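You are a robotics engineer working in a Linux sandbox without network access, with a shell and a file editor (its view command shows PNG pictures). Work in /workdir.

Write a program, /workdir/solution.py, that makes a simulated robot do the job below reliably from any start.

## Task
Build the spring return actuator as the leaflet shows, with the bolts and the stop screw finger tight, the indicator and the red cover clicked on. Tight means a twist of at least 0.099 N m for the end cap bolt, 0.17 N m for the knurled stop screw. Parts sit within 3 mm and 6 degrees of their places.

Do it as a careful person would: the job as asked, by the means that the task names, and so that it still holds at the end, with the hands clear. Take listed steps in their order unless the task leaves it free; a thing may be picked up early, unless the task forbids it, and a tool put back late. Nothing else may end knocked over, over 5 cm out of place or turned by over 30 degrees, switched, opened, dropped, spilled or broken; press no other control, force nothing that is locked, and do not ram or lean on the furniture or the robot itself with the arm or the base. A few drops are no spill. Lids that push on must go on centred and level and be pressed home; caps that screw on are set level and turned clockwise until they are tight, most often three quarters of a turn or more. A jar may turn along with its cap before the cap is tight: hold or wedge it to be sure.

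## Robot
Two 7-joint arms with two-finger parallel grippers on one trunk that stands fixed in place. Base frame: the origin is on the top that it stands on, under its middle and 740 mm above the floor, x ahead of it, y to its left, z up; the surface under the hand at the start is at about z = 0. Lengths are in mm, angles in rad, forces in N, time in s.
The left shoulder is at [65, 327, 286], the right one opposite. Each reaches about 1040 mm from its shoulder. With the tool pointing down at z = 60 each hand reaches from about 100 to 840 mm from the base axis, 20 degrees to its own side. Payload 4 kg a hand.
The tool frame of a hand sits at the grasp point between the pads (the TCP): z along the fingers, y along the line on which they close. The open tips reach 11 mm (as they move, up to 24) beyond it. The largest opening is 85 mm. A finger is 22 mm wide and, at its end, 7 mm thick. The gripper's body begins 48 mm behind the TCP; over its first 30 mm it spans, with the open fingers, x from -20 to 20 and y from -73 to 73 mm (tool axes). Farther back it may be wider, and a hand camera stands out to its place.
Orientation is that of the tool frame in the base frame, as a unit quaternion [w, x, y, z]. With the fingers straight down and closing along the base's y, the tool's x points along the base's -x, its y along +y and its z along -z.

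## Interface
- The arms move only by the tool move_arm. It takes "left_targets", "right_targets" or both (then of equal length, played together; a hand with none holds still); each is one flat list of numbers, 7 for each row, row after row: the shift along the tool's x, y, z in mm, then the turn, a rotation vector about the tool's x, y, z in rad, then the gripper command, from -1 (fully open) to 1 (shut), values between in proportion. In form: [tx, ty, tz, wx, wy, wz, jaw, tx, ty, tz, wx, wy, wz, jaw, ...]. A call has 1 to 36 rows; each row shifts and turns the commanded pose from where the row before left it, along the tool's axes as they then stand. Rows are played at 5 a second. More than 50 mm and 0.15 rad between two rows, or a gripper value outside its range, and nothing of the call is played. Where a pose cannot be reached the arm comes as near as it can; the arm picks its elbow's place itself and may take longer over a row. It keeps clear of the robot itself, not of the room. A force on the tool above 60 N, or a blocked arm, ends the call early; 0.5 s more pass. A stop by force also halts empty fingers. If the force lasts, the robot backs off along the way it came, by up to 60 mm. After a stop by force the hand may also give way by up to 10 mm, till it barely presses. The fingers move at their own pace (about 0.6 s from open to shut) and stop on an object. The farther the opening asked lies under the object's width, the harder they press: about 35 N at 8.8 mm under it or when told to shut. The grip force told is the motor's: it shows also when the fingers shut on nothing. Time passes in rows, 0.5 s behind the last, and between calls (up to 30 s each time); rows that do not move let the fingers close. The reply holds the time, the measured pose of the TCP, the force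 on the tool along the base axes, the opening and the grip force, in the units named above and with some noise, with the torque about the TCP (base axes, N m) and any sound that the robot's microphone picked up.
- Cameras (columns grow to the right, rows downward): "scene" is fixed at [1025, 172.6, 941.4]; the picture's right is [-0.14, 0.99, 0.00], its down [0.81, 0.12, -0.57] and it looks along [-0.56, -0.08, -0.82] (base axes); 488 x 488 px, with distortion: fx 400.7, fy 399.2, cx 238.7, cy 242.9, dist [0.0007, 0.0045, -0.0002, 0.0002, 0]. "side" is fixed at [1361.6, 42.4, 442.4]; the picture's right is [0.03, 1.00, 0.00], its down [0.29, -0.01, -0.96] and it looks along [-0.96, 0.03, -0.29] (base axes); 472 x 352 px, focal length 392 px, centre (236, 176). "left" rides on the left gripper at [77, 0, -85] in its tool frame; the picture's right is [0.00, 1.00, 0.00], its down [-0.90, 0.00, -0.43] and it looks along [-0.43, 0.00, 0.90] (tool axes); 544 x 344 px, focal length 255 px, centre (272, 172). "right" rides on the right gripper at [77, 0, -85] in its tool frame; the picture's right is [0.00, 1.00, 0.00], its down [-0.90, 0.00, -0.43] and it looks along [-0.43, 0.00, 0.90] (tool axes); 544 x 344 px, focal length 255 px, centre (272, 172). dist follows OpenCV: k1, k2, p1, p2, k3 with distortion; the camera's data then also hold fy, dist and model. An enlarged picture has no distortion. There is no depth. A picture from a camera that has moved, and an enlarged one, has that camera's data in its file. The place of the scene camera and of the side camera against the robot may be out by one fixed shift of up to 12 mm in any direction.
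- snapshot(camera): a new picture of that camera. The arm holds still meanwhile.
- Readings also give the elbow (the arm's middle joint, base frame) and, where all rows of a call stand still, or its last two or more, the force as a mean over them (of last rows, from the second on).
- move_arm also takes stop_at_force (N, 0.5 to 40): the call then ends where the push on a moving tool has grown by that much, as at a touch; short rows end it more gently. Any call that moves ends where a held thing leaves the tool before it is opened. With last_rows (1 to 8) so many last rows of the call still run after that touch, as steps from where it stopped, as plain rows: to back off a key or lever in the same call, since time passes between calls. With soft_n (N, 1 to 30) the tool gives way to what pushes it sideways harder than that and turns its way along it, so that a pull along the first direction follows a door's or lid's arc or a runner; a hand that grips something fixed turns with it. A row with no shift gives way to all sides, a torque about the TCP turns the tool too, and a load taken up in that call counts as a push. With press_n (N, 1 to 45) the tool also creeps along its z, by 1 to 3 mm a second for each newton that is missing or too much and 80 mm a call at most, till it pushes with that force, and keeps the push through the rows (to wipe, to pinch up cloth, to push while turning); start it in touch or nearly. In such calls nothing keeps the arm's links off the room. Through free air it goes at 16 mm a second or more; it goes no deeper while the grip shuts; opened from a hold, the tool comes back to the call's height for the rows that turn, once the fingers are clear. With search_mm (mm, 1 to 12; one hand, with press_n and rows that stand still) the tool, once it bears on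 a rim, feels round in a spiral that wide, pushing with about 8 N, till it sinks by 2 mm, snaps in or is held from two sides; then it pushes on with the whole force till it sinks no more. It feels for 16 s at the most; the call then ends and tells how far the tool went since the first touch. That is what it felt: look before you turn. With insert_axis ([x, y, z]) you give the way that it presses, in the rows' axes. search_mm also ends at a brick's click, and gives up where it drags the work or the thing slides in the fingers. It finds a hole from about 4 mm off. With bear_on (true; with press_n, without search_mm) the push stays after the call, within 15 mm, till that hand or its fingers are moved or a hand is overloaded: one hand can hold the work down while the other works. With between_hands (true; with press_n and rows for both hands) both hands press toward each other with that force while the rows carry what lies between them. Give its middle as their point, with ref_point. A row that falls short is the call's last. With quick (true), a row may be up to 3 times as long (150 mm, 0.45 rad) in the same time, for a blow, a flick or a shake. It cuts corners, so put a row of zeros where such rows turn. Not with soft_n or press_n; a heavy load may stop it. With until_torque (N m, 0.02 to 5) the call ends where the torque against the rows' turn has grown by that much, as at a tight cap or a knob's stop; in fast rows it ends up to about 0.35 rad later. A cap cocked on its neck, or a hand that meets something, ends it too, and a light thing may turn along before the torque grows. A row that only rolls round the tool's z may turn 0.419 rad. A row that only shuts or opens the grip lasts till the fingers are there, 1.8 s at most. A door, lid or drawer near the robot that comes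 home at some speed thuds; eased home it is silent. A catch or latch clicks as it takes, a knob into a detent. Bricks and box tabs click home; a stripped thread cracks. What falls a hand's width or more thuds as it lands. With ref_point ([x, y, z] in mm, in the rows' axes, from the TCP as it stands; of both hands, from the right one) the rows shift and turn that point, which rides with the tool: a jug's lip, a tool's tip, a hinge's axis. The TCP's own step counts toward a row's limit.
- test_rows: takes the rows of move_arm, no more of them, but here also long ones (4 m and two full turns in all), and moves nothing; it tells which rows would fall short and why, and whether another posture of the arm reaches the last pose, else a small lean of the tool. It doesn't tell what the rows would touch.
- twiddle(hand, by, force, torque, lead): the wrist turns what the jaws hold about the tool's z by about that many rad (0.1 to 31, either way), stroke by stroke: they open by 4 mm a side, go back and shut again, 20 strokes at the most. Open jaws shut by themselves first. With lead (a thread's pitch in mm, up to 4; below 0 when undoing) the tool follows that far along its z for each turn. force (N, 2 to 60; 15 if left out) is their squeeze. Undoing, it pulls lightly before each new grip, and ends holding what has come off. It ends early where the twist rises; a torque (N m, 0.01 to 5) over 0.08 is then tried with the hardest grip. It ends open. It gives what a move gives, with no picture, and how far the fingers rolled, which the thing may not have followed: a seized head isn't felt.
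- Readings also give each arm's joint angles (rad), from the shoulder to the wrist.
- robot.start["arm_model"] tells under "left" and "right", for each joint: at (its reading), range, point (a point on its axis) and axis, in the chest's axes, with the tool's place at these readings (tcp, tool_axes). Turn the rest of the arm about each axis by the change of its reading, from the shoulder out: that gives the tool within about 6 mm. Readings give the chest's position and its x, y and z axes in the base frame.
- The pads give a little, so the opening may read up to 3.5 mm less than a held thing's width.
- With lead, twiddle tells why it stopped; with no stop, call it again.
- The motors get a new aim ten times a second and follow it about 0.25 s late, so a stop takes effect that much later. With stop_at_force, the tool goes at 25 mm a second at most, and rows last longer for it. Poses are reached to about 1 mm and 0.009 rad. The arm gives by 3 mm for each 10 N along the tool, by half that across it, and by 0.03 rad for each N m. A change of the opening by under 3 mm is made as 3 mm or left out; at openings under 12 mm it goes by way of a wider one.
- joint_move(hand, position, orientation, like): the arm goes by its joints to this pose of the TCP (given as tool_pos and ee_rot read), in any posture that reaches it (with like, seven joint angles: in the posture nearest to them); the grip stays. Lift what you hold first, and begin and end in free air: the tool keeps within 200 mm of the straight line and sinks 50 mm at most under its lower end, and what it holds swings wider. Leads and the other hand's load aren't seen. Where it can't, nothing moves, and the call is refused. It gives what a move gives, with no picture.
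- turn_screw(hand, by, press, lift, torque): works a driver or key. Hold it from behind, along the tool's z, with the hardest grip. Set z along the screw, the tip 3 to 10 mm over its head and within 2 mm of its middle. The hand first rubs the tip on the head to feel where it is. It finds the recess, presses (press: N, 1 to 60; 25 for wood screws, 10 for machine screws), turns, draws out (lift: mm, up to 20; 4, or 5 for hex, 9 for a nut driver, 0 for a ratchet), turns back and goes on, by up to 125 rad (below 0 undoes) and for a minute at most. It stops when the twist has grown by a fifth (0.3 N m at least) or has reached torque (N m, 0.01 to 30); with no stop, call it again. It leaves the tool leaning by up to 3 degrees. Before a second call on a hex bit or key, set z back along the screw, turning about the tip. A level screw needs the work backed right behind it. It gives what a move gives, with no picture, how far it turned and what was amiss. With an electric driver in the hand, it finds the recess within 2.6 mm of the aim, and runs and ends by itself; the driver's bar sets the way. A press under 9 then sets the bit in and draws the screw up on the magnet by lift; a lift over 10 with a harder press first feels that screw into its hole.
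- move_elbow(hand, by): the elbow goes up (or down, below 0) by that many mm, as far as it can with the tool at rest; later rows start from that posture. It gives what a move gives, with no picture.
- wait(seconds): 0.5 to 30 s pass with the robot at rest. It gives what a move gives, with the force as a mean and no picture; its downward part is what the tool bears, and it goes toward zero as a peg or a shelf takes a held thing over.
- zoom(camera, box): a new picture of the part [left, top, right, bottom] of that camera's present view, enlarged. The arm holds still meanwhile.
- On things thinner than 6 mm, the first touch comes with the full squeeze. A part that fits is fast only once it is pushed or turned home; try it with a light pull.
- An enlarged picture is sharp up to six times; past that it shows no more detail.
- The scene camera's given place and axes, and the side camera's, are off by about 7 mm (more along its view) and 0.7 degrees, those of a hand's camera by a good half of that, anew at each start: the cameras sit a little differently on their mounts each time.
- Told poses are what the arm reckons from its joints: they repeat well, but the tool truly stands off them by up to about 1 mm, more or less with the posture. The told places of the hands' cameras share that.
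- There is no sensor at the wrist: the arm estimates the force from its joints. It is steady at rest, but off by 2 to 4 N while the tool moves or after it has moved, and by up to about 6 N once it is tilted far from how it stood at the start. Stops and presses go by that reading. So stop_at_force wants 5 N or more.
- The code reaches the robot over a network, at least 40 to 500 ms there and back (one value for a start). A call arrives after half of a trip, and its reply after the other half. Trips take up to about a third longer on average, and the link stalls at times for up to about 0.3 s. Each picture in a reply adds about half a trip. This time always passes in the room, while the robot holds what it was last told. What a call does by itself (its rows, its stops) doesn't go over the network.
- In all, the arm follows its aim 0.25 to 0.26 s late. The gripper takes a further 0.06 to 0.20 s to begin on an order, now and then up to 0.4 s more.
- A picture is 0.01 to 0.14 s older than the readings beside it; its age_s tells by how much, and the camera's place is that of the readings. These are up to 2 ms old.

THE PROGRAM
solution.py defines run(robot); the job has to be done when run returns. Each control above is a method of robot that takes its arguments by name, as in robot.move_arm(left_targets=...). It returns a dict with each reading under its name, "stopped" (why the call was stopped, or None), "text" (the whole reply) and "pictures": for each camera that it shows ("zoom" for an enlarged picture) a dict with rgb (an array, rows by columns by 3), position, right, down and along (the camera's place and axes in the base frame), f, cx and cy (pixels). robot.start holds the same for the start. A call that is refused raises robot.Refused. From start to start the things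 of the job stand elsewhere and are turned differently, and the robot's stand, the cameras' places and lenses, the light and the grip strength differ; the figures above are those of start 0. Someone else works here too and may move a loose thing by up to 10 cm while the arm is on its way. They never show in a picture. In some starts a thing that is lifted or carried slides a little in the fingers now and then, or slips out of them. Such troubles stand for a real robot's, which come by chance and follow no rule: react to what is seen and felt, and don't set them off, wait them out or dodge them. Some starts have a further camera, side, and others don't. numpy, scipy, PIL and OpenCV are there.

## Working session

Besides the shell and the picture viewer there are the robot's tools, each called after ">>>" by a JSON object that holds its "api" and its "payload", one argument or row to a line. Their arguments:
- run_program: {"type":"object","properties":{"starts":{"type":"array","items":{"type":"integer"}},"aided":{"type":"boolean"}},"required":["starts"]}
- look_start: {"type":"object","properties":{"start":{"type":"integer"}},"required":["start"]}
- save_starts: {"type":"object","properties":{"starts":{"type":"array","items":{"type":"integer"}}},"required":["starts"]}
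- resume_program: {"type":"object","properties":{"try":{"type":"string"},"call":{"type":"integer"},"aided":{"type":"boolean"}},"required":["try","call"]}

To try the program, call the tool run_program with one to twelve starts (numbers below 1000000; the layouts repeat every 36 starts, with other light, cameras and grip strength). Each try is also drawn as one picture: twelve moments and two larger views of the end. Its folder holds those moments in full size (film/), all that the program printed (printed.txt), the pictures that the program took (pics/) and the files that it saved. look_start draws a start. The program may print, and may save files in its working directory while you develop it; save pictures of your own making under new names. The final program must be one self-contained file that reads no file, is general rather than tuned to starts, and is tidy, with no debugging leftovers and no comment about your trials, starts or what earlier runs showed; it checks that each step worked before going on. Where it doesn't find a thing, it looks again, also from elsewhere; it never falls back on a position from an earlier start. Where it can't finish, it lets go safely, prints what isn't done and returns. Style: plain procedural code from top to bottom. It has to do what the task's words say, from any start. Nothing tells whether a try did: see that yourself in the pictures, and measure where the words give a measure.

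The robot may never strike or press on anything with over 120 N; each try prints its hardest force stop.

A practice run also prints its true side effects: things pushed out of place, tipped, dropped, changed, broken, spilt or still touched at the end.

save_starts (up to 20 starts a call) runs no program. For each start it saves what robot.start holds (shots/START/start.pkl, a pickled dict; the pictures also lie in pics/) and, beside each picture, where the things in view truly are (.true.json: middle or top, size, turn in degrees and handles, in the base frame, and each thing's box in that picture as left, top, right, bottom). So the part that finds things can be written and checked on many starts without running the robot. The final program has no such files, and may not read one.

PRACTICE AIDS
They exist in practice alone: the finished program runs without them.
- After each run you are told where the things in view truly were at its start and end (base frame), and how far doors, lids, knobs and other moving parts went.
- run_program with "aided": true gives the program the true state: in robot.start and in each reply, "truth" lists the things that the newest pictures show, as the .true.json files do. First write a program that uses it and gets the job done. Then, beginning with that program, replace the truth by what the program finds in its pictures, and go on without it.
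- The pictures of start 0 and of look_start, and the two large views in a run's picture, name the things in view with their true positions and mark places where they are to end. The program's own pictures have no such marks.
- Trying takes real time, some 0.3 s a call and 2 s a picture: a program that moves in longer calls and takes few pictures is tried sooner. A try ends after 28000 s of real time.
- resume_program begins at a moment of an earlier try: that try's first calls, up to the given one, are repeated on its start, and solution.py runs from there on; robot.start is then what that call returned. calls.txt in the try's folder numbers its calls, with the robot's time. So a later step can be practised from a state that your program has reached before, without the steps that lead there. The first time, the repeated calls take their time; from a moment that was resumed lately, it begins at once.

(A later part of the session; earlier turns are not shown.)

```bash
cd /workdir && cat src/30_vision.py src/40_motion.py
```

```text
# ---------------------------------------------------------------- pictures and outlines

def place_camera(pic, error):
    """Puts a picture's camera where it truly is: its told place, corrected by the calibration."""
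    pic["at"], pic["axes"] = compose(pic["told"], (error[:3], turn(error[3:])))


def picture(raw, error=np.zeros(6), fingers=()):
    U, _, Vt = np.linalg.svd(np.column_stack([raw["right"], raw["down"], raw["along"]]))
    pic = {"rgb": raw["rgb"].astype(np.float32), "told": (vec(*raw["position"]), U @ Vt), "f": raw["f"],
           "centre": vec(raw["cx"], raw["cy"]) - 0.5, "fingers": list(fingers), "slopes": {}}
    place_camera(pic, error)
    return pic


def project(pic, X):
    Y = (X - pic["at"]) @ pic["axes"]
    return Y[..., :2] / np.maximum(Y[..., 2:], 1.0) * pic["f"] + pic["centre"]


def rays(pic, uv):
    xy = (np.asarray(uv, float) - pic["centre"]) / pic["f"]
    return np.concatenate([xy, np.ones_like(xy[..., :1])], -1) @ pic["axes"].T


def on_level(pic, uv, z):
    d = rays(pic, uv)
    return pic["at"] + d * (z - pic["at"][2]) / d[..., 2:]


def inside(pic, uv, margin=0):
    height, width = pic["rgb"].shape[:2]
    return (uv.min(-1) >= margin) & (uv[..., 0] <= width - 1 - margin) & (uv[..., 1] <= height - 1 - margin)


def sample(image, uv):
    uv = np.asarray(uv, np.float32)
    flat = uv.reshape(-1, 2)
    padded = np.concatenate([flat, np.zeros((-len(flat) % 256, 2), np.float32)]).reshape(-1, 256, 2)
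    values = cv2.remap(image, padded, None, cv2.INTER_LINEAR, borderMode=cv2.BORDER_REPLICATE)
    return values.reshape(-1, *image.shape[2:])[:len(flat)].reshape(uv.shape[:-1] + image.shape[2:])


def slopes(pic, blur):
    """The colour structure tensor (xx, xy, yy) of a picture, evened out between dark and bright."""
    blur = round(float(blur) * 2) / 2
    if blur not in pic["slopes"]:
        smooth = cv2.GaussianBlur(np.sqrt(pic["rgb"] + 12) * 22, (0, 0), max(blur, 0.7))
        gx, gy = (cv2.Sobel(smooth, cv2.CV_32F, dx, 1 - dx) * max(blur, 1.0) / 8 for dx in (1, 0))
        pic["slopes"][blur] = np.dstack([(gx * gx).mean(2), (gx * gy).mean(2), (gy * gy).mean(2)])
    return pic["slopes"][blur]


def outline(form, pose, pic, blockers=()):
    """Points on the edges of a thing that a picture can show, and their directions, in the thing's own frame."""
    eye = (pic["at"] - pose[0]) @ pose[1]
    points, tangents = [form["points"]], [form["tangents"]]
    for z0, z1, r in form["steps"]:
        if z1 - z0 > 2.5 and np.hypot(*eye[:2]) > 2 * r:
            z = np.linspace(z0 + form["bevel"], z1 - form["bevel"], max(2, int((z1 - z0) / form["spacing"])))
            for side in (-1, 1):
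                foot = r * heading(azimuth(eye) + side * np.degrees(np.arccos(r / np.hypot(*eye[:2]))))
                points.append(foot + np.outer(z, EZ))
                tangents.append(np.tile(EZ, (len(z), 1)))
    if form["tube"]:
        middle, along = form["skin"], np.cross(EZ, form["skin"]) / form["tube"][0]
        across = np.cross(along, eye - middle)
        across *= form["tube"][1] / 2 / np.linalg.norm(across, axis=1)[:, None]
        points += [middle + across, middle - across]
        tangents += [along, along]
    points, tangents = np.concatenate(points), np.concatenate(tangents)
    X = points @ pose[1].T + pose[0]
    seen = inside(pic, project(pic, X), 3) & ~hidden(form, pose, X, pic["at"])
    for other, other_pose in [*pic["fingers"], *blockers]:
        seen &= ~hidden(other, other_pose, X, pic["at"])
    return points[seen], tangents[seen]


def traced(pic, pose, points, tangents):
    """Where outline points fall in a picture, the normals there, and the pixels to a millimetre."""
    X = points @ pose[1].T + pose[0]
    uv = project(pic, X)
    along = project(pic, X + 0.1 * tangents @ pose[1].T) - uv
    normal = along[:, ::-1] * (1, -1) / (np.linalg.norm(along, axis=1)[:, None] + 1e-9)
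    return uv, normal, pic["f"] / np.maximum((X - pic["at"]) @ pic["axes"][:, 2], 1.0)


def across_edge(tensor, normal):
    nx, ny = normal[..., 0], normal[..., 1]
    return tensor[..., 0] * nx * nx + 2 * tensor[..., 1] * nx * ny + tensor[..., 2] * ny * ny


def agreement(pic, uv, normal, blur):
    """From -1 to 1: how well the picture's edges run as the outline does."""
    tensor = sample(slopes(pic, blur), uv)
    total = tensor[..., 0] + tensor[..., 2]
    return (2 * across_edge(tensor, normal) - total) / (total + 16.0)


def nearest_edges(pic, uv, normal, reach):
    """How far along each normal the likeliest edge lies (pixels), and a weight for it."""
    steps = np.linspace(-1, 1, 21) * (reach + 1)
    tensor = sample(slopes(pic, max(1.0, min(reach / 5, 2.5))), uv[:, None] + steps[:, None] * normal[:, None])
    across = across_edge(tensor, normal[:, None])
    strength = np.sqrt(np.maximum(across, 0))
    left, mid, right = strength[:, :-2], strength[:, 1:-1], strength[:, 2:]
    aligned = (across > 0.8 * (tensor[..., 0] + tensor[..., 2]))[:, 1:-1]
    worth = np.where((mid >= left) & (mid > right) & aligned, mid ** 2 / (mid ** 2 + 12.0), 0)
    best = np.argmax(worth * mid ** 0.25 * np.exp(-0.8 * (steps[1:-1] / reach) ** 2), axis=1)
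    at = np.arange(len(uv)), best
    fine = 0.5 * (left[at] - right[at]) / np.minimum(left[at] - 2 * mid[at] + right[at], -1e-6)
    return steps[1:-1][best] + np.clip(fine, -0.5, 0.5) * (steps[1] - steps[0]), worth[at]


def freedom(shifts=(), turns=()):
    """The ways a pose may be off: shifts (mm) and turns (degrees), each as long as its likely error."""
    return np.array([[*s, 0, 0, 0] for s in shifts] + [[0, 0, 0, *np.radians(t)] for t in turns], float)


def nudged(pose, twist, centre):
    R = turn(twist[3:])
    return centre + R @ (pose[0] - centre) + twist[:3], R @ pose[1]


def fit_together(members, pics, free, reach=2.0, blockers=(), centre=None):
    """Draws a rigid group of (form, pose) onto the edges in the pictures.

    Gives the first one's pose, and the share of the outline in sight that lies on an edge.
    """
    x, share, centre = np.zeros(len(free)), 0.0, members[0][1][0] if centre is None else centre
    for rounds, span in enumerate([*np.geomspace(max(reach, 0.4), 0.35, 6), 0.7]):
        if rounds in (0, 3):
            now = [(form, nudged(pose, x @ free, centre)) for form, pose in members]
            outlines = [[outline(form, pose, pic, [*blockers, *now[:k], *now[k + 1:]])
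                         for k, (form, pose) in enumerate(now)] for pic in pics]
        A, b, weights, fits = [], [], [], []
        for pic, seen in zip(pics, outlines):
            X = np.concatenate([points @ pose[1].T + pose[0] - centre for (points, _), (_, pose) in zip(seen, members)])
            along = np.concatenate([tangents @ pose[1].T for (_, tangents), (_, pose) in zip(seen, members)])
            if len(X) < 8:
                continue
            group, tried = (nudged((centre, np.eye(3)), x @ free, centre),
                            [nudged((centre, np.eye(3)), x @ free + way * 1e-3, centre) for way in free])
            uv, normal, scale = traced(pic, group, X, along)
            pixels = max(span * np.median(scale), 1.5)
            offset, weight = nearest_edges(pic, uv, normal, pixels)
            A.append(np.column_stack([((project(pic, X @ R.T + p) - uv) * normal).sum(1) * 1e3
                                      for p, R in tried]) / pixels)
            b.append(offset / pixels)
            weights.append(weight)
            fits.append(np.clip(2 * weight, 0, 1) * (np.abs(offset) < 0.75 * pixels))
        if not A:
            return members[0][1], 0.0
        A, b, weights = np.concatenate(A), np.concatenate(b), np.concatenate(weights)
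        share, step = float(np.concatenate(fits).mean()), np.zeros(len(free))
        for _ in range(5):
            w = weights / (1 + ((b - A @ step) / 0.4) ** 2) ** 2
            step = np.linalg.solve((A.T * w) @ A + np.eye(len(free)), (A.T * w) @ b - x)
        x += step
    return nudged(members[0][1], x @ free, centre), share


def fit(form, pose, pics, free, reach=2.0, blockers=(), centre=None):
    return fit_together([(form, pose)], pics, free, reach, blockers, centre)


def scan(form, poses, pics, ways, reach, blockers=(), points_used=150):
    """Tries each pose at a grid of shifts along two ways; gives (score, pose) for each, best first."""
    step = max(0.8, reach / 8)
    side = np.arange(-np.ceil(reach / step), np.ceil(reach / step) + 1) * step
    shifts = (side[:, None, None] * ways[0] + side[None, :, None] * ways[1]).reshape(-1, 3)
    found = []
    for pose in poses:
        total, count = np.zeros(len(shifts)), 0
        for pic in pics:
            points, tangents = outline(form, pose, pic, blockers)
            if len(points) < 8:
                continue
            keep = np.unique(np.linspace(0, len(points) - 1, points_used).astype(int))
            _, normal, scale = traced(pic, pose, points[keep], tangents[keep])
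            uv = project(pic, points[keep] @ pose[1].T + pose[0] + shifts[:, None])
            score = agreement(pic, uv, normal, np.clip(0.45 * step * np.median(scale), 1, 5)) * inside(pic, uv)
            total, count = total + score.mean(1) * len(points), count + len(points)
        found.append((total.max() / max(count, 1), moved(pose, shifts[total.argmax()])))
    return sorted(found, key=lambda entry: -entry[0])


def likeness(rgb, colour):
    """From 0 to 1: how much pixels look like one of the COLOURS."""
    a, b, tolerance, least, most = COLOURS[colour]
    logs = np.log(rgb * S["gain"].astype(np.float32) + 8)
    off = ((np.clip(logs[..., ::2] - logs[..., 1:2], -1, 1) - np.float32([a, b])) ** 2).sum(-1)
    bright = np.log(np.exp(logs).mean(-1) / 128)
    in_range = np.clip(0.5 + 4 * np.minimum(bright - least, most - bright), 0, 1)
    return np.exp(-0.5 * (off / tolerance ** 2) ** 2) * in_range


def silhouette(pic, solids):
    """Where the solids, each a (form, pose), fall in a picture."""
    mask = np.zeros(pic["rgb"].shape[:2], np.uint8)
    for form, pose in solids:
        for corners in form["hulls"]:
            X = corners @ pose[1].T + pose[0]
            X = X[(X - pic["at"]) @ pic["axes"][:, 2] > 15]
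            if len(X) > 2:
                cv2.fillConvexPoly(mask, cv2.convexHull(np.clip(project(pic, X), -8000, 8000).astype(np.int32)), 1)
    return cv2.dilate(mask, np.ones((3, 3), np.uint8)).astype(np.float32)


def shoot(box):
    """An enlarged picture of a part of the hand camera's view."""
    raw = call("zoom", camera=HAND, box=[float(edge) for edge in box])["pictures"]["zoom"]
    return picture(raw, S["camera_error"], [(hand_form(round(opening(HAND))), tool(HAND))])


def look(point, radius):
    """A picture of what lies within a radius of a point, as large as it can be had."""
    camera = compose(compose(tool(HAND), S["view"]["mount"]), (S["camera_error"][:3], turn(S["camera_error"][3:])))
    x, y, depth = (point - camera[0]) @ camera[1]
    size, scale = S["view"]["size"], S["view"]["f"] / max(depth, 40)
    half = size / 2 * np.clip(2 * radius * scale / size[1], 1 / 5, 1)
    centre = np.clip(size / 2 + vec(x, y) * scale, half, size - half)
    return shoot([*(centre - half), *(centre + half)])


# ---------------------------------------------------------------- getting about

FAR = 40.0  # gaps wider than this are not told apart
POSTS = [(shape([(0, 110, 52), (110, 900, 22)]), (np.zeros(3), np.eye(3)))] + [
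    (shape([(0, 400, 52)]), (place * (1, 1, 0), np.eye(3))) for place in SHOULDER.values()]
REST = {"left": (vec(400, 500, 400), tool_down(300)), "right": (vec(110, -820, 400), tool_down(275))}
HIGH_UP = vec(420, 150, 400), tool_down(320)


@functools.lru_cache(None)
def hand_form(width):
    """Boxes round the fingers and their links at an opening, in the tool frame; the pads come first."""
    tip, inner, outer = tip_reach(width), width / 2, 63 + 0.11 * width
    knuckle = inner + 31
    rows = [(11, inner, inner + 6.5, tip - 40, tip), (7, inner + 6.5, inner + 12.5, tip - 40, tip - 8),
            (15, inner, 0.75 * knuckle + 0.25 * outer, tip - 62, tip - 40),
            (20, 0, 0.35 * knuckle + 0.65 * outer, tip - 80, tip - 62), (20, 0, outer, -105, tip - 80)]
    return shape(solids=[((-x, min(side * y0, side * y1), z0), (x, max(side * y0, side * y1), z1))
                         for x, y0, y1, z0, z1 in rows for side in (-1, 1)])


@functools.lru_cache(None)
def hand_balls(width):
    """Middles and radii of balls that cover the hand, its camera and the wrist."""
    fittings = [(vec(64, -14, -124), vec(100, 14, -86)), (vec(-53, -18, -124), vec(-30, 18, -86)),
                (vec(30, -48, -168), vec(78, 48, -140))]
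    balls = [(0, 0, -z, 42) for z in range(135, 320, 30)]
    for k, (lo, hi) in enumerate(hand_form(width)["boxes"] + fittings):
        spacing, radius = ((5.5, 0), (7.5, 0), (16, 4.5))[min(k // 2, 2)]
        grid = np.stack(np.meshgrid(*[np.linspace(a, b, int(np.ceil((b - a) / spacing)) + 1)
                                      for a, b in zip(lo, hi)]), -1).reshape(-1, 3)
        balls += [(*p, radius) for p in grid[((grid == lo) | (grid == hi)).any(1)]]
    return np.array(balls, float)


def others(*left_out):
    """The shapes and poses of all known things but these."""
    return [(FORMS[thing["kind"]], thing["pose"]) for thing in S["things"] if all(thing is not out for out in left_out)]


def own_parts():
    """The shapes and poses of the parts of the robot that stand still."""
    return POSTS + S["parked arm"]


def gaps(X, radii, obstacles):
    """For each set of balls, its gap to the bench, to each obstacle and to each of the robot's own parts."""
    found, clear = [np.minimum((X[..., 2] - S["bench"] - radii).min(-1), FAR)], np.full(X.shape[:-2], FAR)
    low, high = (X - radii[:, None]).reshape(-1, 3).min(0), (X + radii[:, None]).reshape(-1, 3).max(0)
    for form, pose in obstacles + own_parts():
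        corners = form["corners"] @ pose[1].T + pose[0]
        near_low, near_high = corners.min(0) - FAR, corners.max(0) + FAR
        found.append(clear)
        if (near_low < high).all() and (near_high > low).all():
            near = ((X > near_low - radii[:, None]) & (X < near_high + radii[:, None])).all(-1)
            gap = np.full(near.shape, FAR)
            gap[near] = distance(form, pose, X[near]) - np.broadcast_to(radii, near.shape)[near]
            found[-1] = np.minimum(gap.min(-1), FAR)
    return np.stack(found, -1)


def hand_gaps(poses, width, obstacles, load=None):
    """The gaps of the hand at each pose, with the thing that it holds (form, pose in the tool frame)."""
    balls = hand_balls(round(width))
    if load:
        skin = load[0]["skin"][::max(1, len(load[0]["skin"]) // 80)] @ load[1][1].T + load[1][0]
        balls = np.concatenate([balls, np.column_stack([skin, np.full(len(skin), 2.0)])])
    return gaps(np.array([balls[:, :3] @ R.T + p for p, R in poses]), balls[:, 3], obstacles)


def forearm_gap(hand, postures_tried):
    X = np.array([np.linspace(*arm_points(hand, joints)[:2], 9) for joints in postures_tried])
    return gaps(X, np.full(9, 50.0), others()).min()


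def working_hand():
    """The hand of the arm that isn't parked."""
    return HELPER if S["parked"] == HAND else HAND


def held_load():
    return S["held"] and (FORMS[S["held"]["kind"]], S["held"]["in_hand"])


def nearest_posture(hand, pose, joints):
    found = postures(hand, pose)
    return min(found, key=lambda entry: entry[0] + 3 * np.sum((entry[1] - joints) ** 2))[1] if found else None


def joint_route(hand, start, end):
    """The postures to pass on a move by the joints, or None where it would come too near anything."""
    way = np.linspace(start, end, 25)
    poses = [arm_points(hand, joints)[2] for joints in way]
    wanted = np.minimum(8 + 4 * np.minimum(np.arange(25), np.arange(25)[::-1]), 24)
    obstacles = [*others(), (FORMS["litter"], (np.zeros(3), np.eye(3)))]
    if (hand_gaps(poses, opening(hand), obstacles, held_load()).min(1) < wanted).any():
        return None
    if forearm_gap(hand, way[::2]) < 5:
        return None
    places = np.array([pose[0] for pose in poses])
    for stride in (24, 12, 8, 6):
        legs = [places[k:k + stride + 1] for k in range(0, 24, stride)]
        if all(np.linalg.norm(leg - np.linspace(leg[0], leg[-1], len(leg)), axis=1).max() < 140
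               and leg[:, 2].min() > min(leg[0, 2], leg[-1, 2]) - 30 for leg in legs):
            return list(way[stride::stride])
    return None


def checked(reply):
    """Raises where a move through free air was cut short."""
    if reply["stopped"]:
        raise Trouble(f"a move was cut short ({reply['stopped']})")
    return reply


def plan_way(hand, goal):
    """The lowest safe way to a pose, as (rise at the start, drop at the end, postures between); or None."""
    start, now, found = S["aim"][hand], joint_angles(hand), postures(hand, goal)
    if not found:
        return None
    joints = min(found, key=lambda entry: entry[0] + 0.1 * np.abs(entry[1] - now).max())[1]
    rises = (0, 30, 60, 100, 150, 210, 280, 350)
    ups = [nearest_posture(hand, moved(start, EZ * rise), now) if rise else now for rise in rises]
    downs = [nearest_posture(hand, moved(goal, EZ * rise), joints) for rise in rises]
    for first, last in sorted(itertools.product(range(8), repeat=2), key=lambda k: 1.2 * rises[k[0]] + rises[k[1]]):
        if ups[first] is not None and downs[last] is not None and np.abs(downs[last] - joints).max() < 1.5:
            route = joint_route(hand, ups[first], downs[last])
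            if route:
                return rises[first], rises[last], route
    return None


def follow(hand, way, goal):
    rise, drop, route = way
    if rise:
        checked(line(hand, moved(S["aim"][hand], EZ * rise)))
        route = joint_route(hand, joint_angles(hand), route[-1]) or route
    for passed in route[:-1]:
        checked(by_joints(hand, arm_points(hand, passed)[2], passed))
    checked(by_joints(hand, moved(goal, EZ * drop), route[-1]))
    if drop:
        checked(line(hand, goal))


def draw_clear(hand):
    """Moves the tool a little way in a straight line, up and towards the open middle of the bench, if that is free."""
    here = S["aim"][hand]
    for shift in (unit(HIGH_UP[0] - here[0] + EZ) * 120, EZ * 80):
        poses = [moved(here, shift * share) for share in np.linspace(0.2, 1, 5)]
        if reachable(hand, poses[-1]) and hand_gaps(poses, opening(hand), others(), held_load()).min() > 10:
            checked(line(hand, poses[-1]))
            return


def travel(hand, goal):
    """Takes the tool to a pose in free air; by way of a place high over the bench where there is no direct way."""
    for attempt in range(4):
        try:
            way = plan_way(hand, goal) if attempt != 2 else None
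            detour = None if way else plan_way(hand, HIGH_UP)
            if detour:
                follow(hand, detour, HIGH_UP)
                way = plan_way(hand, goal)
            if way:
                return follow(hand, way, goal)
        except S["robot"].Refused as refusal:
            print(f"Taking another way: {refusal}.")
        draw_clear(hand)
    raise Trouble("no clear way leads to a pose")


def park(hand):
    """Puts an arm out of the other one's way, and counts it among the obstacles."""
    if S["parked"] != hand:
        travel(hand, REST[hand])
        elbow, wrist, _ = arm_points(hand, joint_angles(hand))
        S["parked"] = hand
        S["parked arm"] = [(shape([(-60, np.linalg.norm(b - a) + 60, 70)]), (a, frame(b - a, EX)))
                           for a, b in ((SHOULDER[hand], elbow), (elbow, wrist), (wrist, REST[hand][0]))]


def view_pose(point, az, lean, away):
    """The tool pose from which the hand's camera looks at a point from so far away."""
    R = tool_down(az, lean)
    return point - R @ (CAMERA_PLACE + CAMERA_AXIS * away), R


def visit(pose):
    """Goes to a pose for taking pictures, if that is safe, and opens the fingers out of their way; tells if it did."""
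    found = postures(HAND, pose)
    if not found or found[0][0] > 6 or any(np.linalg.norm(pose[0] - place) < 50 for place in S["bumped"]):
        return False
    if hand_gaps([pose], 85, others()).min() < 20 or forearm_gap(HAND, [found[0][1]]) < 10:
        return False
    way = plan_way(HAND, pose)
    if way is None:
        return False
    try:
        follow(HAND, way, pose)
    except S["robot"].Refused:
        return False
    except Trouble:
        S["bumped"].append(pose[0])
        raise
    if opening(HAND) < 80:
        set_jaws(HAND, 85)
    return True


def begin(robot):
    S.clear()
    S.update(robot=robot, now={key: value for key, value in robot.start.items() if key != "pictures"}, heard="",
             things=[], held=None, bench=0.0, camera_error=np.zeros(6), jaw=dict.fromkeys(SHOULDER, -1.0),
             parked=None, bumped=[])
    S["aim"], S["parked arm"] = {hand: tool(hand) for hand in SHOULDER}, []
    S["looked in vain"] = collections.defaultdict(list)
    pic = picture(robot.start["pictures"][HAND])
    S["view"] = {"mount": compose(inverse(tool(HAND)), pic["told"]), "f": pic["f"],
                 "size": vec(*pic["rgb"].shape[1::-1])}
```

```bash
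cd /workdir && cat src/50_find.py
```

```text
# ---------------------------------------------------------------- finding things

CELL = 2.0  # mm to a cell of the bench's maps
WHOLE_BENCH = vec(-80, -420), vec(900, 640)
GREYS = ("dark", "metal", "white")


def standing(things):
    """The things that can hide others: all but the flat holders."""
    return [thing for thing in things if thing["kind"] == "foot" or KINDS[thing["kind"]][1] != "dark"]


def middle_of(kind, pose):
    return pose[0] + pose[1] @ FORMS[kind]["middle"]


def colour_maps(colour, pics, region, floor):
    """Gives a function for the map, at a height, of how far the pictures agree on a colour nothing known explains."""
    layers, size = [], tuple(np.ceil((region[1] - region[0]) / CELL).astype(int).tolist())
    for pic in pics:
        alike, unlike = [*pic["fingers"], *POSTS], []
        for thing in standing(S["things"]):
            own = KINDS.get(thing["kind"], (0, "metal"))[1]
            same = own == colour or (own in GREYS and colour in GREYS) or thing["kind"] in ("body", "leaflet")
            if middle_of(thing["kind"], thing["pose"])[2] > floor - 1:
                (alike if same else unlike).append((FORMS[thing["kind"]], thing["pose"]))
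        free = 1 - silhouette(pic, alike)
        like = likeness(cv2.GaussianBlur(pic["rgb"], (0, 0), 0.8), colour) * free
        layers.append(np.dstack([like, np.maximum(free * (1 - silhouette(pic, unlike)), like)]))

    @functools.lru_cache(48)
    def level(z):
        total = np.zeros((size[1], size[0], 2), np.float32)
        for pic, layer in zip(pics, layers):
            K = np.array([[pic["f"], 0, pic["centre"][0]], [0, pic["f"], pic["centre"][1]], [0, 0, 1]])
            H = K @ pic["axes"].T @ np.column_stack([CELL * EX, CELL * EY, vec(*region[0], z) - pic["at"]])
            warped = cv2.warpPerspective(layer, H, size, flags=cv2.INTER_LINEAR | cv2.WARP_INVERSE_MAP)
            depth = H[2, 0] * np.arange(size[0]) + H[2, 1] * np.arange(size[1])[:, None] + H[2, 2]
            total += warped * (depth > 0)[..., None]
        return (total[..., 0] + 0.1) / (total[..., 1] + 0.3)

    return level


def resting_poses(kind, up, lift):
    """The poses, over the bench's origin, of a thing that rests with a given side up, turned every way."""
    form, period = FORMS[kind], KINDS[kind][2]
    R = frame(up, EX + 0.01 * EY if abs(up[2]) > 0.99 else EZ).T
    z = S["bench"] + lift - (form["corners"] @ up).min()
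    span, step = period if abs(up[2]) > 0.99 else 360, 15 if form["size"] < 100 else 5
    return [(z * EZ, about(EZ, yaw) @ R) for yaw in range(0, max(span, 1), step)]


def halo(form, R):
    """Points round a thing, level with its core, at which its colour has ended."""
    if len(form["halo"]):
        return form["halo"]
    outward = np.concatenate([circle(r, 12) for r in (8, 12, 16, 21)]) @ R
    X = (form["core"][:, None] + outward).reshape(-1, 3)
    X = X[np.abs(distance(form, (np.zeros(3), np.eye(3)), X) - 7) < 2]
    return X[np.argsort(np.arctan2(*(X @ R.T).T[:2]))][np.linspace(0, len(X) - 1, 16).astype(int)]


def any_way_up(kind, step):
    """Upward directions, in a part's own frame, that cover every way in which it may lean."""
    spins = {"piston": (0, 90, 180, 270), "end cap": (0, 45)}.get(kind, (0,))
    return [tilted(tilt, spin) for tilt in range(0, 91 if kind in TWO_WAY else 181, step)
            for spin in (spins if tilt % 180 else (0,))]


def votes(kind, pics, region, wanted, floor, ways):
    """The likeliest poses of a kind of thing by its colour alone, a few for each way (up, lift) in which it may lie."""
    form, level, found = FORMS[kind], colour_maps(KINDS[kind][1], pics, region, floor), []
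    pad = int(form["size"] / CELL) + 15
    for up, lift in ways:
        poses, padded, best, which = resting_poses(kind, up, lift), {}, np.float32(-1), 0
        core, rim = form["core"], halo(form, poses[0][1])
        marks, weights = np.concatenate([core, rim]), [1 / len(core)] * len(core) + [-0.9 / len(rim)] * len(rim)
        for k, pose in enumerate(poses):
            vote = 0
            for (x, y, z), weight in zip(marks @ pose[1].T + pose[0], weights):
                z, column, row = 3 * round(z / 3), pad + round(x / CELL), pad + round(y / CELL)
                if z not in padded:
                    padded[z] = np.pad(level(z) - 1 / 3, pad)
                vote = vote + weight * padded[z][row:row - 2 * pad, column:column - 2 * pad]
            best, which = np.maximum(best, vote), np.where(vote > best, k, which)
        smooth = cv2.GaussianBlur(best, (0, 0), 1.5)
        rows, columns = np.nonzero((smooth == ndimage.maximum_filter(smooth, 9)) & (best > 0.08))
        peaks = [(smooth[y, x], moved(poses[which[y, x]], vec(*region[0], 0) + CELL * vec(x, y, 0)))
                 for y, x in zip(rows, columns)]
        peaks = (peak for peak in sorted(peaks, key=lambda peak: -peak[0]) if not overlaps(kind, peak[1]))
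        found += itertools.islice(peaks, wanted)
    return found


def in_sight(kind, pose, pic, blockers):
    """Which of a thing's core points a picture shows, and where."""
    X = FORMS[kind]["core"] @ pose[1].T + pose[0]
    uv = project(pic, X)
    seen = inside(pic, uv, 2)
    for form, other in [*pic["fingers"], *blockers] if seen.any() else ():
        seen &= ~hidden(form, other, X, pic["at"])
    return seen, uv


def colour_share(kind, pose, pics, blockers):
    """How much of a thing at this pose has its colour in the pictures."""
    likes = []
    for pic in pics:
        seen, uv = in_sight(kind, pose, pic, blockers)
        likes += list(likeness(sample(pic["rgb"], uv), KINDS[kind][1])[seen])
    return float(np.mean(likes)) if likes else 0.0


def blockers_near(pose, *left_out):
    """The shapes that may hide a part of a thing at this pose; the body is sunk a little, as its bore lies open."""
    return [(FORMS[thing["kind"]], moved(thing["pose"], -3 * EZ * (thing["kind"] == "body")))
            for thing in S["things"] if all(thing is not out for out in left_out)
            and np.linalg.norm(thing["pose"][0] - pose[0]) < 2 * FORMS[thing["kind"]]["size"] + 60]


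def spun(pose, degrees, axis=EZ):
    return pose[0], about(axis, degrees) @ pose[1]


def overlaps(kind, pose):
    """Whether a thing at this pose would stand where a known one does."""
    X = FORMS[kind]["core"] @ pose[1].T + pose[0]
    if KINDS[kind][1] == "dark":
        X[:, 2] = S["bench"] + 2
    skin = FORMS[kind]["skin"] @ pose[1].T + pose[0]
    return (any((distance(FORMS[thing["kind"]], thing["pose"], X) < -0.5).mean() > 0.2 for thing in S["things"])
            or any((distance(FORMS[kind], twin["pose"], skin) < -1).mean() > 0.08 for twin in known(kind)))


def hovers(kind, pose, *left_out):
    """How far a thing at this pose is from anything that could bear it."""
    X = np.concatenate([FORMS[kind]["skin"], FORMS[kind]["corners"]]) @ pose[1].T + pose[0]
    return gaps(X, np.zeros(len(X)), others(*left_out)).min()


def core_of(kind, pose):
    return pose[0] + pose[1] @ FORMS[kind]["core"].mean(0)


def turned_about(kind, pose):
    """A rough pose turned about the upright, as far as its turn is in doubt."""
    span = max(KINDS[kind][2], 1) if abs(pose[1][2, 2]) > 0.99 else 360
    step = min(15, 280 / np.linalg.norm((FORMS[kind]["skin"] @ pose[1].T)[:, :2], axis=1).max())
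    turns = np.arange(0, span, step) if span < 52 * step else (step * np.arange(-3, 4) + vec(0, 180)[:, None]).ravel()
    return [spun(pose, turn_by) for turn_by in turns]


def tumbled(kind, pose):
    """A rough pose turned every way about its coloured bulk, as far as the bench allows."""
    form = FORMS[kind]
    poses = [(core_of(kind, pose) - R @ form["core"].mean(0), R)
             for up in any_way_up(kind, 15) for _, R in resting_poses(kind, up, 0)]
    return [(place, R) for place, R in poses if place[2] + (form["corners"] @ R[2]).min() > S["bench"] - 8] or [pose]


def examine(kind, pose, pics, any_way=False):
    """Draws a rough pose onto the pictures, if need be turned any way up; gives (score, pose)."""
    form, blockers = FORMS[kind], blockers_near(pose)
    shown = [in_sight(kind, pose, pic, blockers)[0].mean() for pic in pics]
    order = sorted(range(len(pics)), key=lambda k: -shown[k] * pics[k]["f"] ** 0.2)
    pics = [pics[k] for k in order[:6] if shown[k] > 0.2]
    if not pics or colour_share(kind, pose, pics, blockers) < 0.15:
        return 0.0, pose
    poses = (tumbled if any_way else turned_about)(kind, pose)
    rough = scan(form, poses, pics[:3], (EX, EY), 8.0 if any_way else 6.0, blockers, 80)
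    loose = 5 if any_way or kind == "piston" else 0.3
    free = freedom([3 * EX, 3 * EY, (3 if loose > 1 or kind == "body" else 0.3) * EZ], [loose * EX, loose * EY, 4 * EZ])
    found = []
    for _, pose in rough[:8 if any_way else 2]:
        pose, share = fit(form, pose, pics, free, 4.0 if any_way else 2.5, blockers)
        share *= min(1.0, colour_share(kind, pose, pics, blockers) / 0.5)
        found.append((share * (0.6 if kind != "piston" and hovers(kind, pose) > 3 else 1) - 0.04 * any_way, pose))
    return best_of(found)


def sightings(kind, pics, region, wanted, floor, astray):
    """Where the pictures may show a kind of thing, as (score, pose, vote); a part that is astray may lie any way up.

    With a floor it is looked for at that height, on top of the assembly.
    """
    ways = [(up, lift) for up, lifts in KINDS[kind][3] for lift in ((floor,) if floor else lifts)]
    seen = [(*examine(kind, pose, pics), vote) for vote, pose in votes(kind, pics, region, wanted, floor, ways)]
    if astray:
        ways, tried = [(up, floor + lift) for up in any_way_up(kind, 30) for lift in (0, 7, 14, 21, 30, 42)], []
        for vote, pose in sorted(votes(kind, pics, region, wanted, floor, ways), key=lambda entry: -entry[0]):
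            if len(tried) < 3 and all(np.linalg.norm(core_of(kind, pose) - other) > 10 * wanted for other in tried):
                tried.append(core_of(kind, pose))
                seen.append((*examine(kind, pose, pics, any_way=True), vote))
    return seen


def detect(kind, pics, wanted, region=WHOLE_BENCH, floor=0, astray=False):
    """Adds to the known things up to so many of a kind that the pictures show; gives those.

    Places at which a close look has shown no such thing count for less.
    """
    def trust(pose):
        return 0.6 ** sum(np.linalg.norm(middle_of(kind, pose) - place) < 25 for place in S["looked in vain"][kind])

    seen = [(score * trust(pose), pose, vote)
            for score, pose, vote in sightings(kind, pics, region, wanted + 2, floor, astray)]
    added = []
    for score, pose, vote in sorted(seen, key=lambda entry: -entry[0] * min(entry[2], 0.6)):
        if score > 0.25 and len(added) < wanted and not overlaps(kind, pose):
            added.append({"kind": kind, "pose": pose, "fitted": False, "astray": astray})
            S["things"].append(added[-1])
    return added


def known(kind):
    return [thing for thing in S["things"] if thing["kind"] == kind]


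def missing(kind):
    return KINDS[kind][0] - len(known(kind))


def forget(thing):
    S["things"] = [other for other in S["things"] if other is not thing]


def pad_sightings(pics):
    """For whole views that show the open fingers well: the picture, the pads' corners, and where they fall in it."""
    seen, corners = [], PAD_FACES.reshape(-1, 3)
    for pic in pics:
        told, bare = pic["fingers"][0][1], dict(pic, fingers=[])
        tries = [moved(told, pic["axes"][:, 2] * depth) for depth in range(-12, 13, 2)]
        pose = scan(FORMS["pads"], tries, [bare], pic["axes"].T, 8)[0][1]
        for reach in (2.0, 1.0):
            pose, share = fit(FORMS["pads"], pose, [bare], freedom(3 * np.eye(3), 0.5 * np.eye(3)), reach)
        if share > 0.75:
            seen.append((bare, corners @ told[1].T + told[0], project(pic, corners @ pose[1].T + pose[0])))
    return seen


def adjust_camera(pics, pads):
    """Finds the body's place and the camera's error from pictures of the body's top; tells whether that worked."""
    body, marks = S["body"], np.concatenate([BOLT_PLACES + BODY_TOP * EZ, circle(39, 4, BODY_TOP + 5)])
    seen, top = [], body["pose"][0] + BODY_TOP * body["pose"][1][:, 2]
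    body["pose"] = top - BODY_TOP * EZ, frame(EZ, body["pose"][1][:, 0])
    for pic in pics:
        sight = frame(top - pic["at"], EX + 0.1 * EY)
        tries = [moved(body["pose"], sight[:, 2] * depth) for depth in range(-20, 21, 4)]
        pose = scan(FORMS["body"], tries, [pic], sight.T, 14)[0][1]
        for reach in (3.0, 1.2):
            pose, share = fit(FORMS["body"], pose, [pic], freedom(np.eye(3) * 4, np.eye(3) * 1.5), reach, centre=top)
        if share > 0.65:
            seen.append((pic, project(pic, marks @ pose[1].T + pose[0])))
    if len(seen) < 4:
        return False

    def misfit(x):
        pose = nudged(body["pose"], vec(*x[6:9], 0, 0, x[9]), body["pose"][0])
        errors = [x[:3] / 4, x[3:6] / 0.008, x[6:9] / 20]
        for pic, uv in seen:
            place_camera(pic, x[:6])
            off = (project(pic, marks @ pose[1].T + pose[0]) - uv) * np.linalg.norm(top - pic["at"]) / pic["f"]
            errors += [off.mean(0) / 0.25, (off - off.mean(0)).ravel() / 0.08]
        for pic, corners, uv in pads:
            place_camera(pic, x[:6])
            errors.append((project(pic, corners) - uv).ravel() / 1.0)
        return np.concatenate(errors)

    x = least_squares(misfit, np.concatenate([S["camera_error"], np.zeros(4)]), loss="soft_l1",
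                      x_scale=vec(1, 1, 1, 0.005, 0.005, 0.005, 1, 1, 1, 0.005)).x
    S["camera_error"] = x[:6]
    body["pose"] = nudged(body["pose"], vec(*x[6:9], 0, 0, x[9]), body["pose"][0])
    S["bench"] = body["pose"][0][2]
    for pic in pics:
        place_camera(pic, x[:6])
    return True
```

```bash
cd /workdir && cat src/55_look.py
```

```text
# ---------------------------------------------------------------- looking round

# Places (x, y) of the camera high over the bench and the side that it faces from; the second lot is for what is missed.
STATIONS = ([(700, 200, 315), (502, -5, 315), (290, -215, 315), (220, 195, 225)],
            [(150, -170, 270), (330, 60, 20), (480, 330, 0), (780, 400, 330), (620, 80, 260)])
# Azimuth, lean and distance of the views of the body's top by which the camera is calibrated.
CALIBRATION_VIEWS = ([(225, 0, 190), (270, -20, 300), (315, 25, 200), (0, -25, 180), (45, 0, 190), (80, -15, 260),
                      (340, 5, 170)], [(250, 10, 220), (295, -10, 170), (20, 15, 240), (60, -25, 200)])


def overview(pose):
    """The whole view from a pose, then four enlarged quarters of what the fingers leave free of it."""
    if not visit(pose):
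        return []
    size = S["view"]["size"]
    corners = [size * (x, y) for x in (1 / 12, 1 / 2) for y in (0, 5 / 12)]
    return [shoot([0, 0, *size])] + [shoot([*corner, *(corner + size * 5 / 12)]) for corner in corners]


def look_round(stations):
    """Pictures of the whole bench, taken from high enough to pass over whatever stands on it."""
    unseen = {"kind": "unseen", "pose": (np.zeros(3), np.eye(3))}
    S["things"].append(unseen)
    try:
        park(HELPER)
        if known("body"):
            forget(unseen)
        return [pic for x, y, az in stations
                for pic in overview((vec(x, y, 420) - tool_down(az) @ CAMERA_PLACE, tool_down(az)))]
    finally:
        forget(unseen)


def balance_colours(pics):
    """Takes the light's colour from the brown of the bench."""
    grid = np.array([(x, y, 0) for x in range(100, 700, 20) for y in range(-200, 400, 20)], float)
    rgb = np.concatenate([sample(pic["rgb"], project(pic, grid))[inside(pic, project(pic, grid))] for pic in pics])
    brown = rgb[(rgb[:, 0] > 1.2 * rgb[:, 2]) & (rgb[:, 1] > rgb[:, 2]) & (rgb[:, 0] > rgb[:, 1])]
    S["gain"] = BENCH_COLOUR / np.median(brown if len(brown) > 200 else rgb, axis=0)


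def calibrate(whole_views):
    """Looks at the body's top from several sides; tells whether its place and the camera's error came out."""
    pics, pads = [], pad_sightings(whole_views)
    for views in CALIBRATION_VIEWS:
        top = S["body"]["pose"][0] + BODY_TOP * EZ
        for pose in (view_pose(top, *view) for view in views):
            if visit(pose):
                pics.append(look(top, 75))
        if adjust_camera(pics, pads) and adjust_camera(pics, pads):
            return True
    return False


def in_body(point, R=np.eye(3)):
    return compose(S["body"]["pose"], (vec(*point), R))


def side_hole_share(turned, pics):
    """How well the pictures show the side hole where it would be with the body turned by so much."""
    hole = compose(spun(S["body"]["pose"], turned), (vec(0, -48, SHAFT_HEIGHT), frame(-EY, EX)))
    facing = [pic for pic in pics if angle_between(pic["at"] - hole[0], hole[1][:, 2]) < 70]
    return fit(FORMS["side hole"], hole, facing, freedom(0.3 * np.eye(3)), 1.5)[1]


def find_side_hole(pics):
    """Turns the body's frame so that its -y points out of the side hole."""
    for turned in sorted(range(0, 360, 90), key=lambda turned: -side_hole_share(turned, pics)):
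        out = spun(S["body"]["pose"], turned)[1] @ -EY
        hole = S["body"]["pose"][0] + 48 * out + SHAFT_HEIGHT * EZ
        for pose in (view_pose(hole, azimuth(out) + aside, 20, 200) for aside in (0, 25, -25)):
            if visit(pose) and side_hole_share(turned, [look(hole, 40)]) > 0.35:
                S["body"]["pose"] = spun(S["body"]["pose"], turned)
                return
    raise Trouble("the body's side hole was not found")


def survey():
    """Finds the body, calibrates the camera on it, and finds everything else on the bench."""
    pics = []
    for stations in STATIONS:
        pics += look_round(stations)
        if not known("body"):
            balance_colours(pics)
            S["things"] = []
            if not detect("body", pics[::5], 1):
                continue
            S["body"] = known("body")[0]
            detect("leaflet", pics[::5], 1)
            if not calibrate(pics[::5]):
                S["things"] = []
                continue
            for pic in pics:
                place_camera(pic, S["camera_error"])
            find_side_hole(pics)
            S["things"] = [S["body"], {"kind": "foot", "pose": S["body"]["pose"]}]
        for kind in filter(missing, KINDS):
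            detect(kind, pics[::5] if kind == "leaflet" else pics, missing(kind))
        if not any(map(missing, KINDS)):
            break
    if not known("body"):
        raise Trouble("the body was not found")


def top_height():
    """How high the flat top of the assembly is by now."""
    return CAP_TOP if any(cap["fitted"] for cap in known("end cap")) else BODY_TOP


def places_to_look(near):
    """Pictures, region and floor for each stage of a search: round a point, on the assembly, all over the bench."""
    if near is not None:
        spot = vec(*near[:2], S["bench"])
        views = [view_pose(spot, az, lean, 380) for lean in (-15, 0) for az in (315, 50, 230, 0, 270, 100)]
        yield sum(itertools.islice(filter(None, map(overview, views)), 3), []), (spot[:2] - 180, spot[:2] + 180), 0
    top = in_body((0, 0, top_height()))[0]
    views = filter(visit, (view_pose(top, az, 0, 230) for az in (315, 45, 225, 0, 270)))
    yield [look(top, 75) for _ in itertools.islice(views, 3)], (top[:2] - 70, top[:2] + 70), top_height()
    pics = []
    for stations in STATIONS:
        pics += look_round(stations)
        yield pics, WHOLE_BENCH, 0


def loose_parts():
    return [thing for thing in S["things"] if thing["kind"] in JOBS and not thing["fitted"]]


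def seems_gone(thing, pics):
    """Whether pictures that should show a part at its known place don't."""
    blockers = blockers_near(thing["pose"], thing)
    pics = [pic for pic in pics if in_sight(thing["kind"], thing["pose"], pic, blockers)[0].mean() > 0.6]
    return len(pics) > 2 and refit(thing, thing["pose"], pics, freedom([2 * EX, 2 * EY]), 1.5)[0] < 0.22


def search(kind, near=None):
    """Looks for a part that isn't where it was, and gives it; others that have been moved are found anew too."""
    for pics, region, floor in places_to_look(near):
        doubtful = [thing for thing in loose_parts() if not floor and seems_gone(thing, pics)]
        for thing in doubtful:
            forget(thing)
        found = detect(kind, pics, 1, region, floor, astray=True)
        for thing in doubtful:
            if not detect(thing["kind"], pics, 1, region, astray=True) and not overlaps(thing["kind"], thing["pose"]):
                S["things"].append(thing)
        note("looked for", kind, floor, [thing["pose"] for thing in found][0] if found else None, [thing["kind"] for thing in doubtful])
        if found:
            return found[0]
    raise DeadEnd(f"no {kind} was found")


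def close_pictures(thing, leans=(-10, 5, 20)):
    """Takes picture after picture of a thing from places where it shows well, each from another side."""
    form, pose, blockers = FORMS[thing["kind"]], thing["pose"], blockers_near(thing["pose"], thing) + POSTS
    X, middle = form["skin"][::max(1, len(form["skin"]) // 50)] @ pose[1].T + pose[0], middle_of(thing["kind"], pose)
    options = []
    for az, lean, away in itertools.product(range(15, 360, 30), leans, (150, 220, 320)):
        view = view_pose(middle, az, lean, away + form["radius"])
        for cost, joints in postures(HAND, view)[:1]:
            eye = view[0] + view[1] @ CAMERA_PLACE
            options.append((cost + 10 * covered(X, eye, blockers) + away / 120 - lean / 40, joints, view, eye))
    while options:
        options.sort(key=lambda option: option[0] + 0.7 * np.abs(option[1] - joint_angles(HAND)).max())
        _, _, view, eye = options.pop(0)
        if visit(view):
            options = [option for option in options if angle_between(option[3] - middle, eye - middle) > 35]
            yield look(middle, form["radius"] + (24 if thing["astray"] else 12))


def refit(thing, pose, pics, free, reach):
    """Draws a pose of a thing onto close pictures; gives (score, pose)."""
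    kind, blockers = thing["kind"], blockers_near(pose, thing)
    pose, share = fit(FORMS[kind], pose, pics, free, reach, blockers, middle_of(kind, pose))
    return share * min(1.0, colour_share(kind, pose, pics, blockers) / 0.4), pose


def settled(kind, pose):
    """The pose set exactly into the way of resting that it is near, if the thing has an even side to rest on."""
    for up, _ in KINDS[kind][3] if kind != "piston" else ():
        axis = pose[1][:, 2]
        lean = angle_between(axis, EZ) - angle_between(up, EZ)
        if abs(lean) < 6:
            R = turn(np.cross(axis, EZ) / max(np.hypot(*axis[:2]), 1e-9) * np.radians(lean))
            middle = middle_of(kind, pose)
            return middle + R @ (pose[0] - middle), R @ pose[1]
    return pose


def bar_evidence(thing, pose, pics):
    """How plainly the pictures show the indicator's black bar where it would be at this pose."""
    X, likes = BAR_MARKS @ pose[1].T + pose[0], []
    for pic in pics:
        seen = inside(pic, project(pic, X), 2)
        for blocker in [(FORMS["indicator"], pose), *pic["fingers"], *blockers_near(pose, thing)]:
            seen &= ~hidden(*blocker, X, pic["at"])
        left, bar, right = (sample(pic["rgb"], project(pic, X + aside * pose[1][:, 1]))[seen, 0] + 1
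                            for aside in (-5.5, 0, 5.5))
        likes += list(np.clip(4 * (1 - bar / np.minimum(left, right)), 0, 1) - 0.3)
    return np.sum(likes) / (len(likes) + len(X) / 2)


def rack_evidence(thing, pose, pics):
    """How plainly the pictures show the piston's rack where it would be at this pose."""
    blockers = [(FORMS["piston disc"], pose), *blockers_near(pose, thing)]
    shown = sum(len(outline(FORMS["piston rack"], pose, pic, blockers)[0]) for pic in pics)
    share = fit(FORMS["piston rack"], pose, pics, freedom(0.3 * np.eye(3)), 1.0, blockers)[1]
    return share * shown / (shown + 50) - 0.1


def hollow_evidence(thing, pose, pics):
    """How plainly the pictures show the cover's dark hollow, and its even top, where they would be at this pose."""
    likes = []
    for pic, (z, facing) in itertools.product(pics, ((0, -1), (15, 1))):
        hollow, rim = (circle(r, 12, z) @ pose[1].T + pose[0] for r in (6, 12))
        if (angle_between(pic["at"] - pose[0], facing * pose[1][:, 2]) < 68
                and covered(hollow, pic["at"], [*pic["fingers"], *blockers_near(pose, thing)]) < 0.2):
            inner, outer = (np.median(sample(pic["rgb"], project(pic, X))[:, 0]) + 1 for X in (hollow, rim))
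            likes.append(facing * (0.5 - np.clip(5 * (0.95 - inner / outer), 0, 1)))
    return np.sum(likes) / (len(likes) + 0.5)


# The turns that leave a part's outline much the same, and what tells them apart.
TELLING = {"piston": ([about(EZ, spin) for spin in range(0, 360, 60)], rack_evidence),
           "indicator": ([about(EY, flip) @ about(EZ, spin) for flip in (0, 180) for spin in range(0, 180, 10)],
                         bar_evidence),
           "cover": ([np.eye(3), about(EY, 180)], hollow_evidence)}


def told_apart(thing, turns, evidence, pics):
    """Of some turns of a part about its middle, the pose that shows; looks from lower down if none does."""
    middle, more = FORMS[thing["kind"]]["middle"], close_pictures(thing, (20, 30, 40))
    poses = [compose(thing["pose"], (middle - R @ middle, R)) for R in turns]
    while True:
        score, pose = best_of((evidence(thing, pose, pics), pose) for pose in poses)
        note("told apart", round(score, 2), len(pics))
        pic = next(more, None) if score < 0.22 and len(pics) < 7 else None
        if pic is None:
            return pose
        pics.append(pic)


def leaning(kind, pose, by):
    """A pose tipped by a rotation vector about the thing's middle, its lowest point kept as high as it was."""
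    tipped = nudged(pose, vec(0, 0, 0, *by), middle_of(kind, pose))
    was, now = (place[2] + (FORMS[kind]["corners"] @ R[2]).min() for place, R in (pose, tipped))
    return moved(tipped, (was - now) * EZ)


def any_tilt(thing, pose, pics):
    """Draws a part onto close pictures with every freedom, also as leaning on something; gives (score, pose)."""
    kind, found = thing["kind"], [refit(thing, pose, pics, freedom(2 * np.eye(3), 3 * np.eye(3)), 2.0)]
    if found[0][0] < 0.75:
        tipped = [leaning(kind, pose, heading(az) * np.radians(tilt))
                  for tilt, step in ((10, 45), (20, 30), (30, 20)) for az in range(0, 360, step)]
        for _, rough in scan(FORMS[kind], tipped, pics, (EX, EY), 10.0, blockers_near(pose, thing))[:4]:
            score, rough = refit(thing, rough, pics, freedom(3 * np.eye(3), 5 * np.eye(3)), 3.0)
            found.append((score - 0.05, rough))
    return best_of(found)


def make_out(thing):
    """Takes close pictures of a part that isn't counted among the things; gives the score, its pose, and them."""
    kind, middle = thing["kind"], middle_of(thing["kind"], thing["pose"])
    S["things"].append(thing)
    try:
        pics = list(itertools.islice(close_pictures(thing), 2 + thing["astray"]))
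    finally:
        forget(thing)
    floor, region = top_height() * (middle[2] > BODY_TOP - 30), (middle[:2] - 50, middle[:2] + 50)
    rough = [examine(kind, thing["pose"], pics)]
    rough += [(score, pose) for score, pose, _ in sightings(kind, pics, region, 1, floor, thing["astray"])]
    least = max(0.05, 0.5 * max(score for score, _ in rough))
    score, pose = best_of([any_tilt(thing, pose, pics) for score, pose in rough if score > least] or rough)
    return score * bool(floor or not overlaps(kind, pose)), pose, pics


def pin_down(thing, pics):
    """Sets the exact pose of a part that close pictures show, with the turn that its outline leaves open."""
    kind = thing["kind"]
    if kind in TELLING:
        thing["pose"] = told_apart(thing, *TELLING[kind], pics)
    spin = [4 * thing["pose"][1][:, 2]] if KINDS[kind][2] else []
    free_score, free_pose = refit(thing, thing["pose"], pics, freedom(2 * np.eye(3), 3 * np.eye(3)), 2.0)
    score, pose = refit(thing, settled(kind, free_pose), pics, freedom(2 * np.eye(3), [3 * EZ, *spin]), 1.2)
    thing["score"], thing["pose"] = (score, pose) if score > free_score - 0.08 else (free_score, free_pose)
    sunk = -hovers(kind, thing["pose"], thing)
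    thing["sunk"] = np.clip(sunk, 0, 1.6) * (sunk < 2.5)
    note("inspected", kind, thing["pose"], round(score, 2), round(free_score, 2))


def inspect(thing):
    """Looks closely at a loose part for its exact pose, and finds it anew where it has gone."""
    kind, lost = thing["kind"], all(other is not thing for other in S["things"])
    for _ in range(6):
        if lost:
            found = search(kind, middle_of(kind, thing["pose"]))
            thing["pose"], thing["astray"] = found["pose"], True
            forget(found)
        forget(thing)
        aimed_at = middle_of(kind, thing["pose"])
        score, pose, pics = make_out(thing)
        lost = score <= 0.4
        if lost and not thing["astray"]:
            lost, thing["astray"] = False, True
        elif lost:
            note("not there", kind, pose, score)
            S["looked in vain"][kind].append(aimed_at)
        else:
            thing["pose"] = pose
            if np.linalg.norm(middle_of(kind, pose) - aimed_at) < 20:
                S["things"].append(thing)
                return pin_down(thing, pics)
    raise Trouble(f"the {kind} could not be made out")
```

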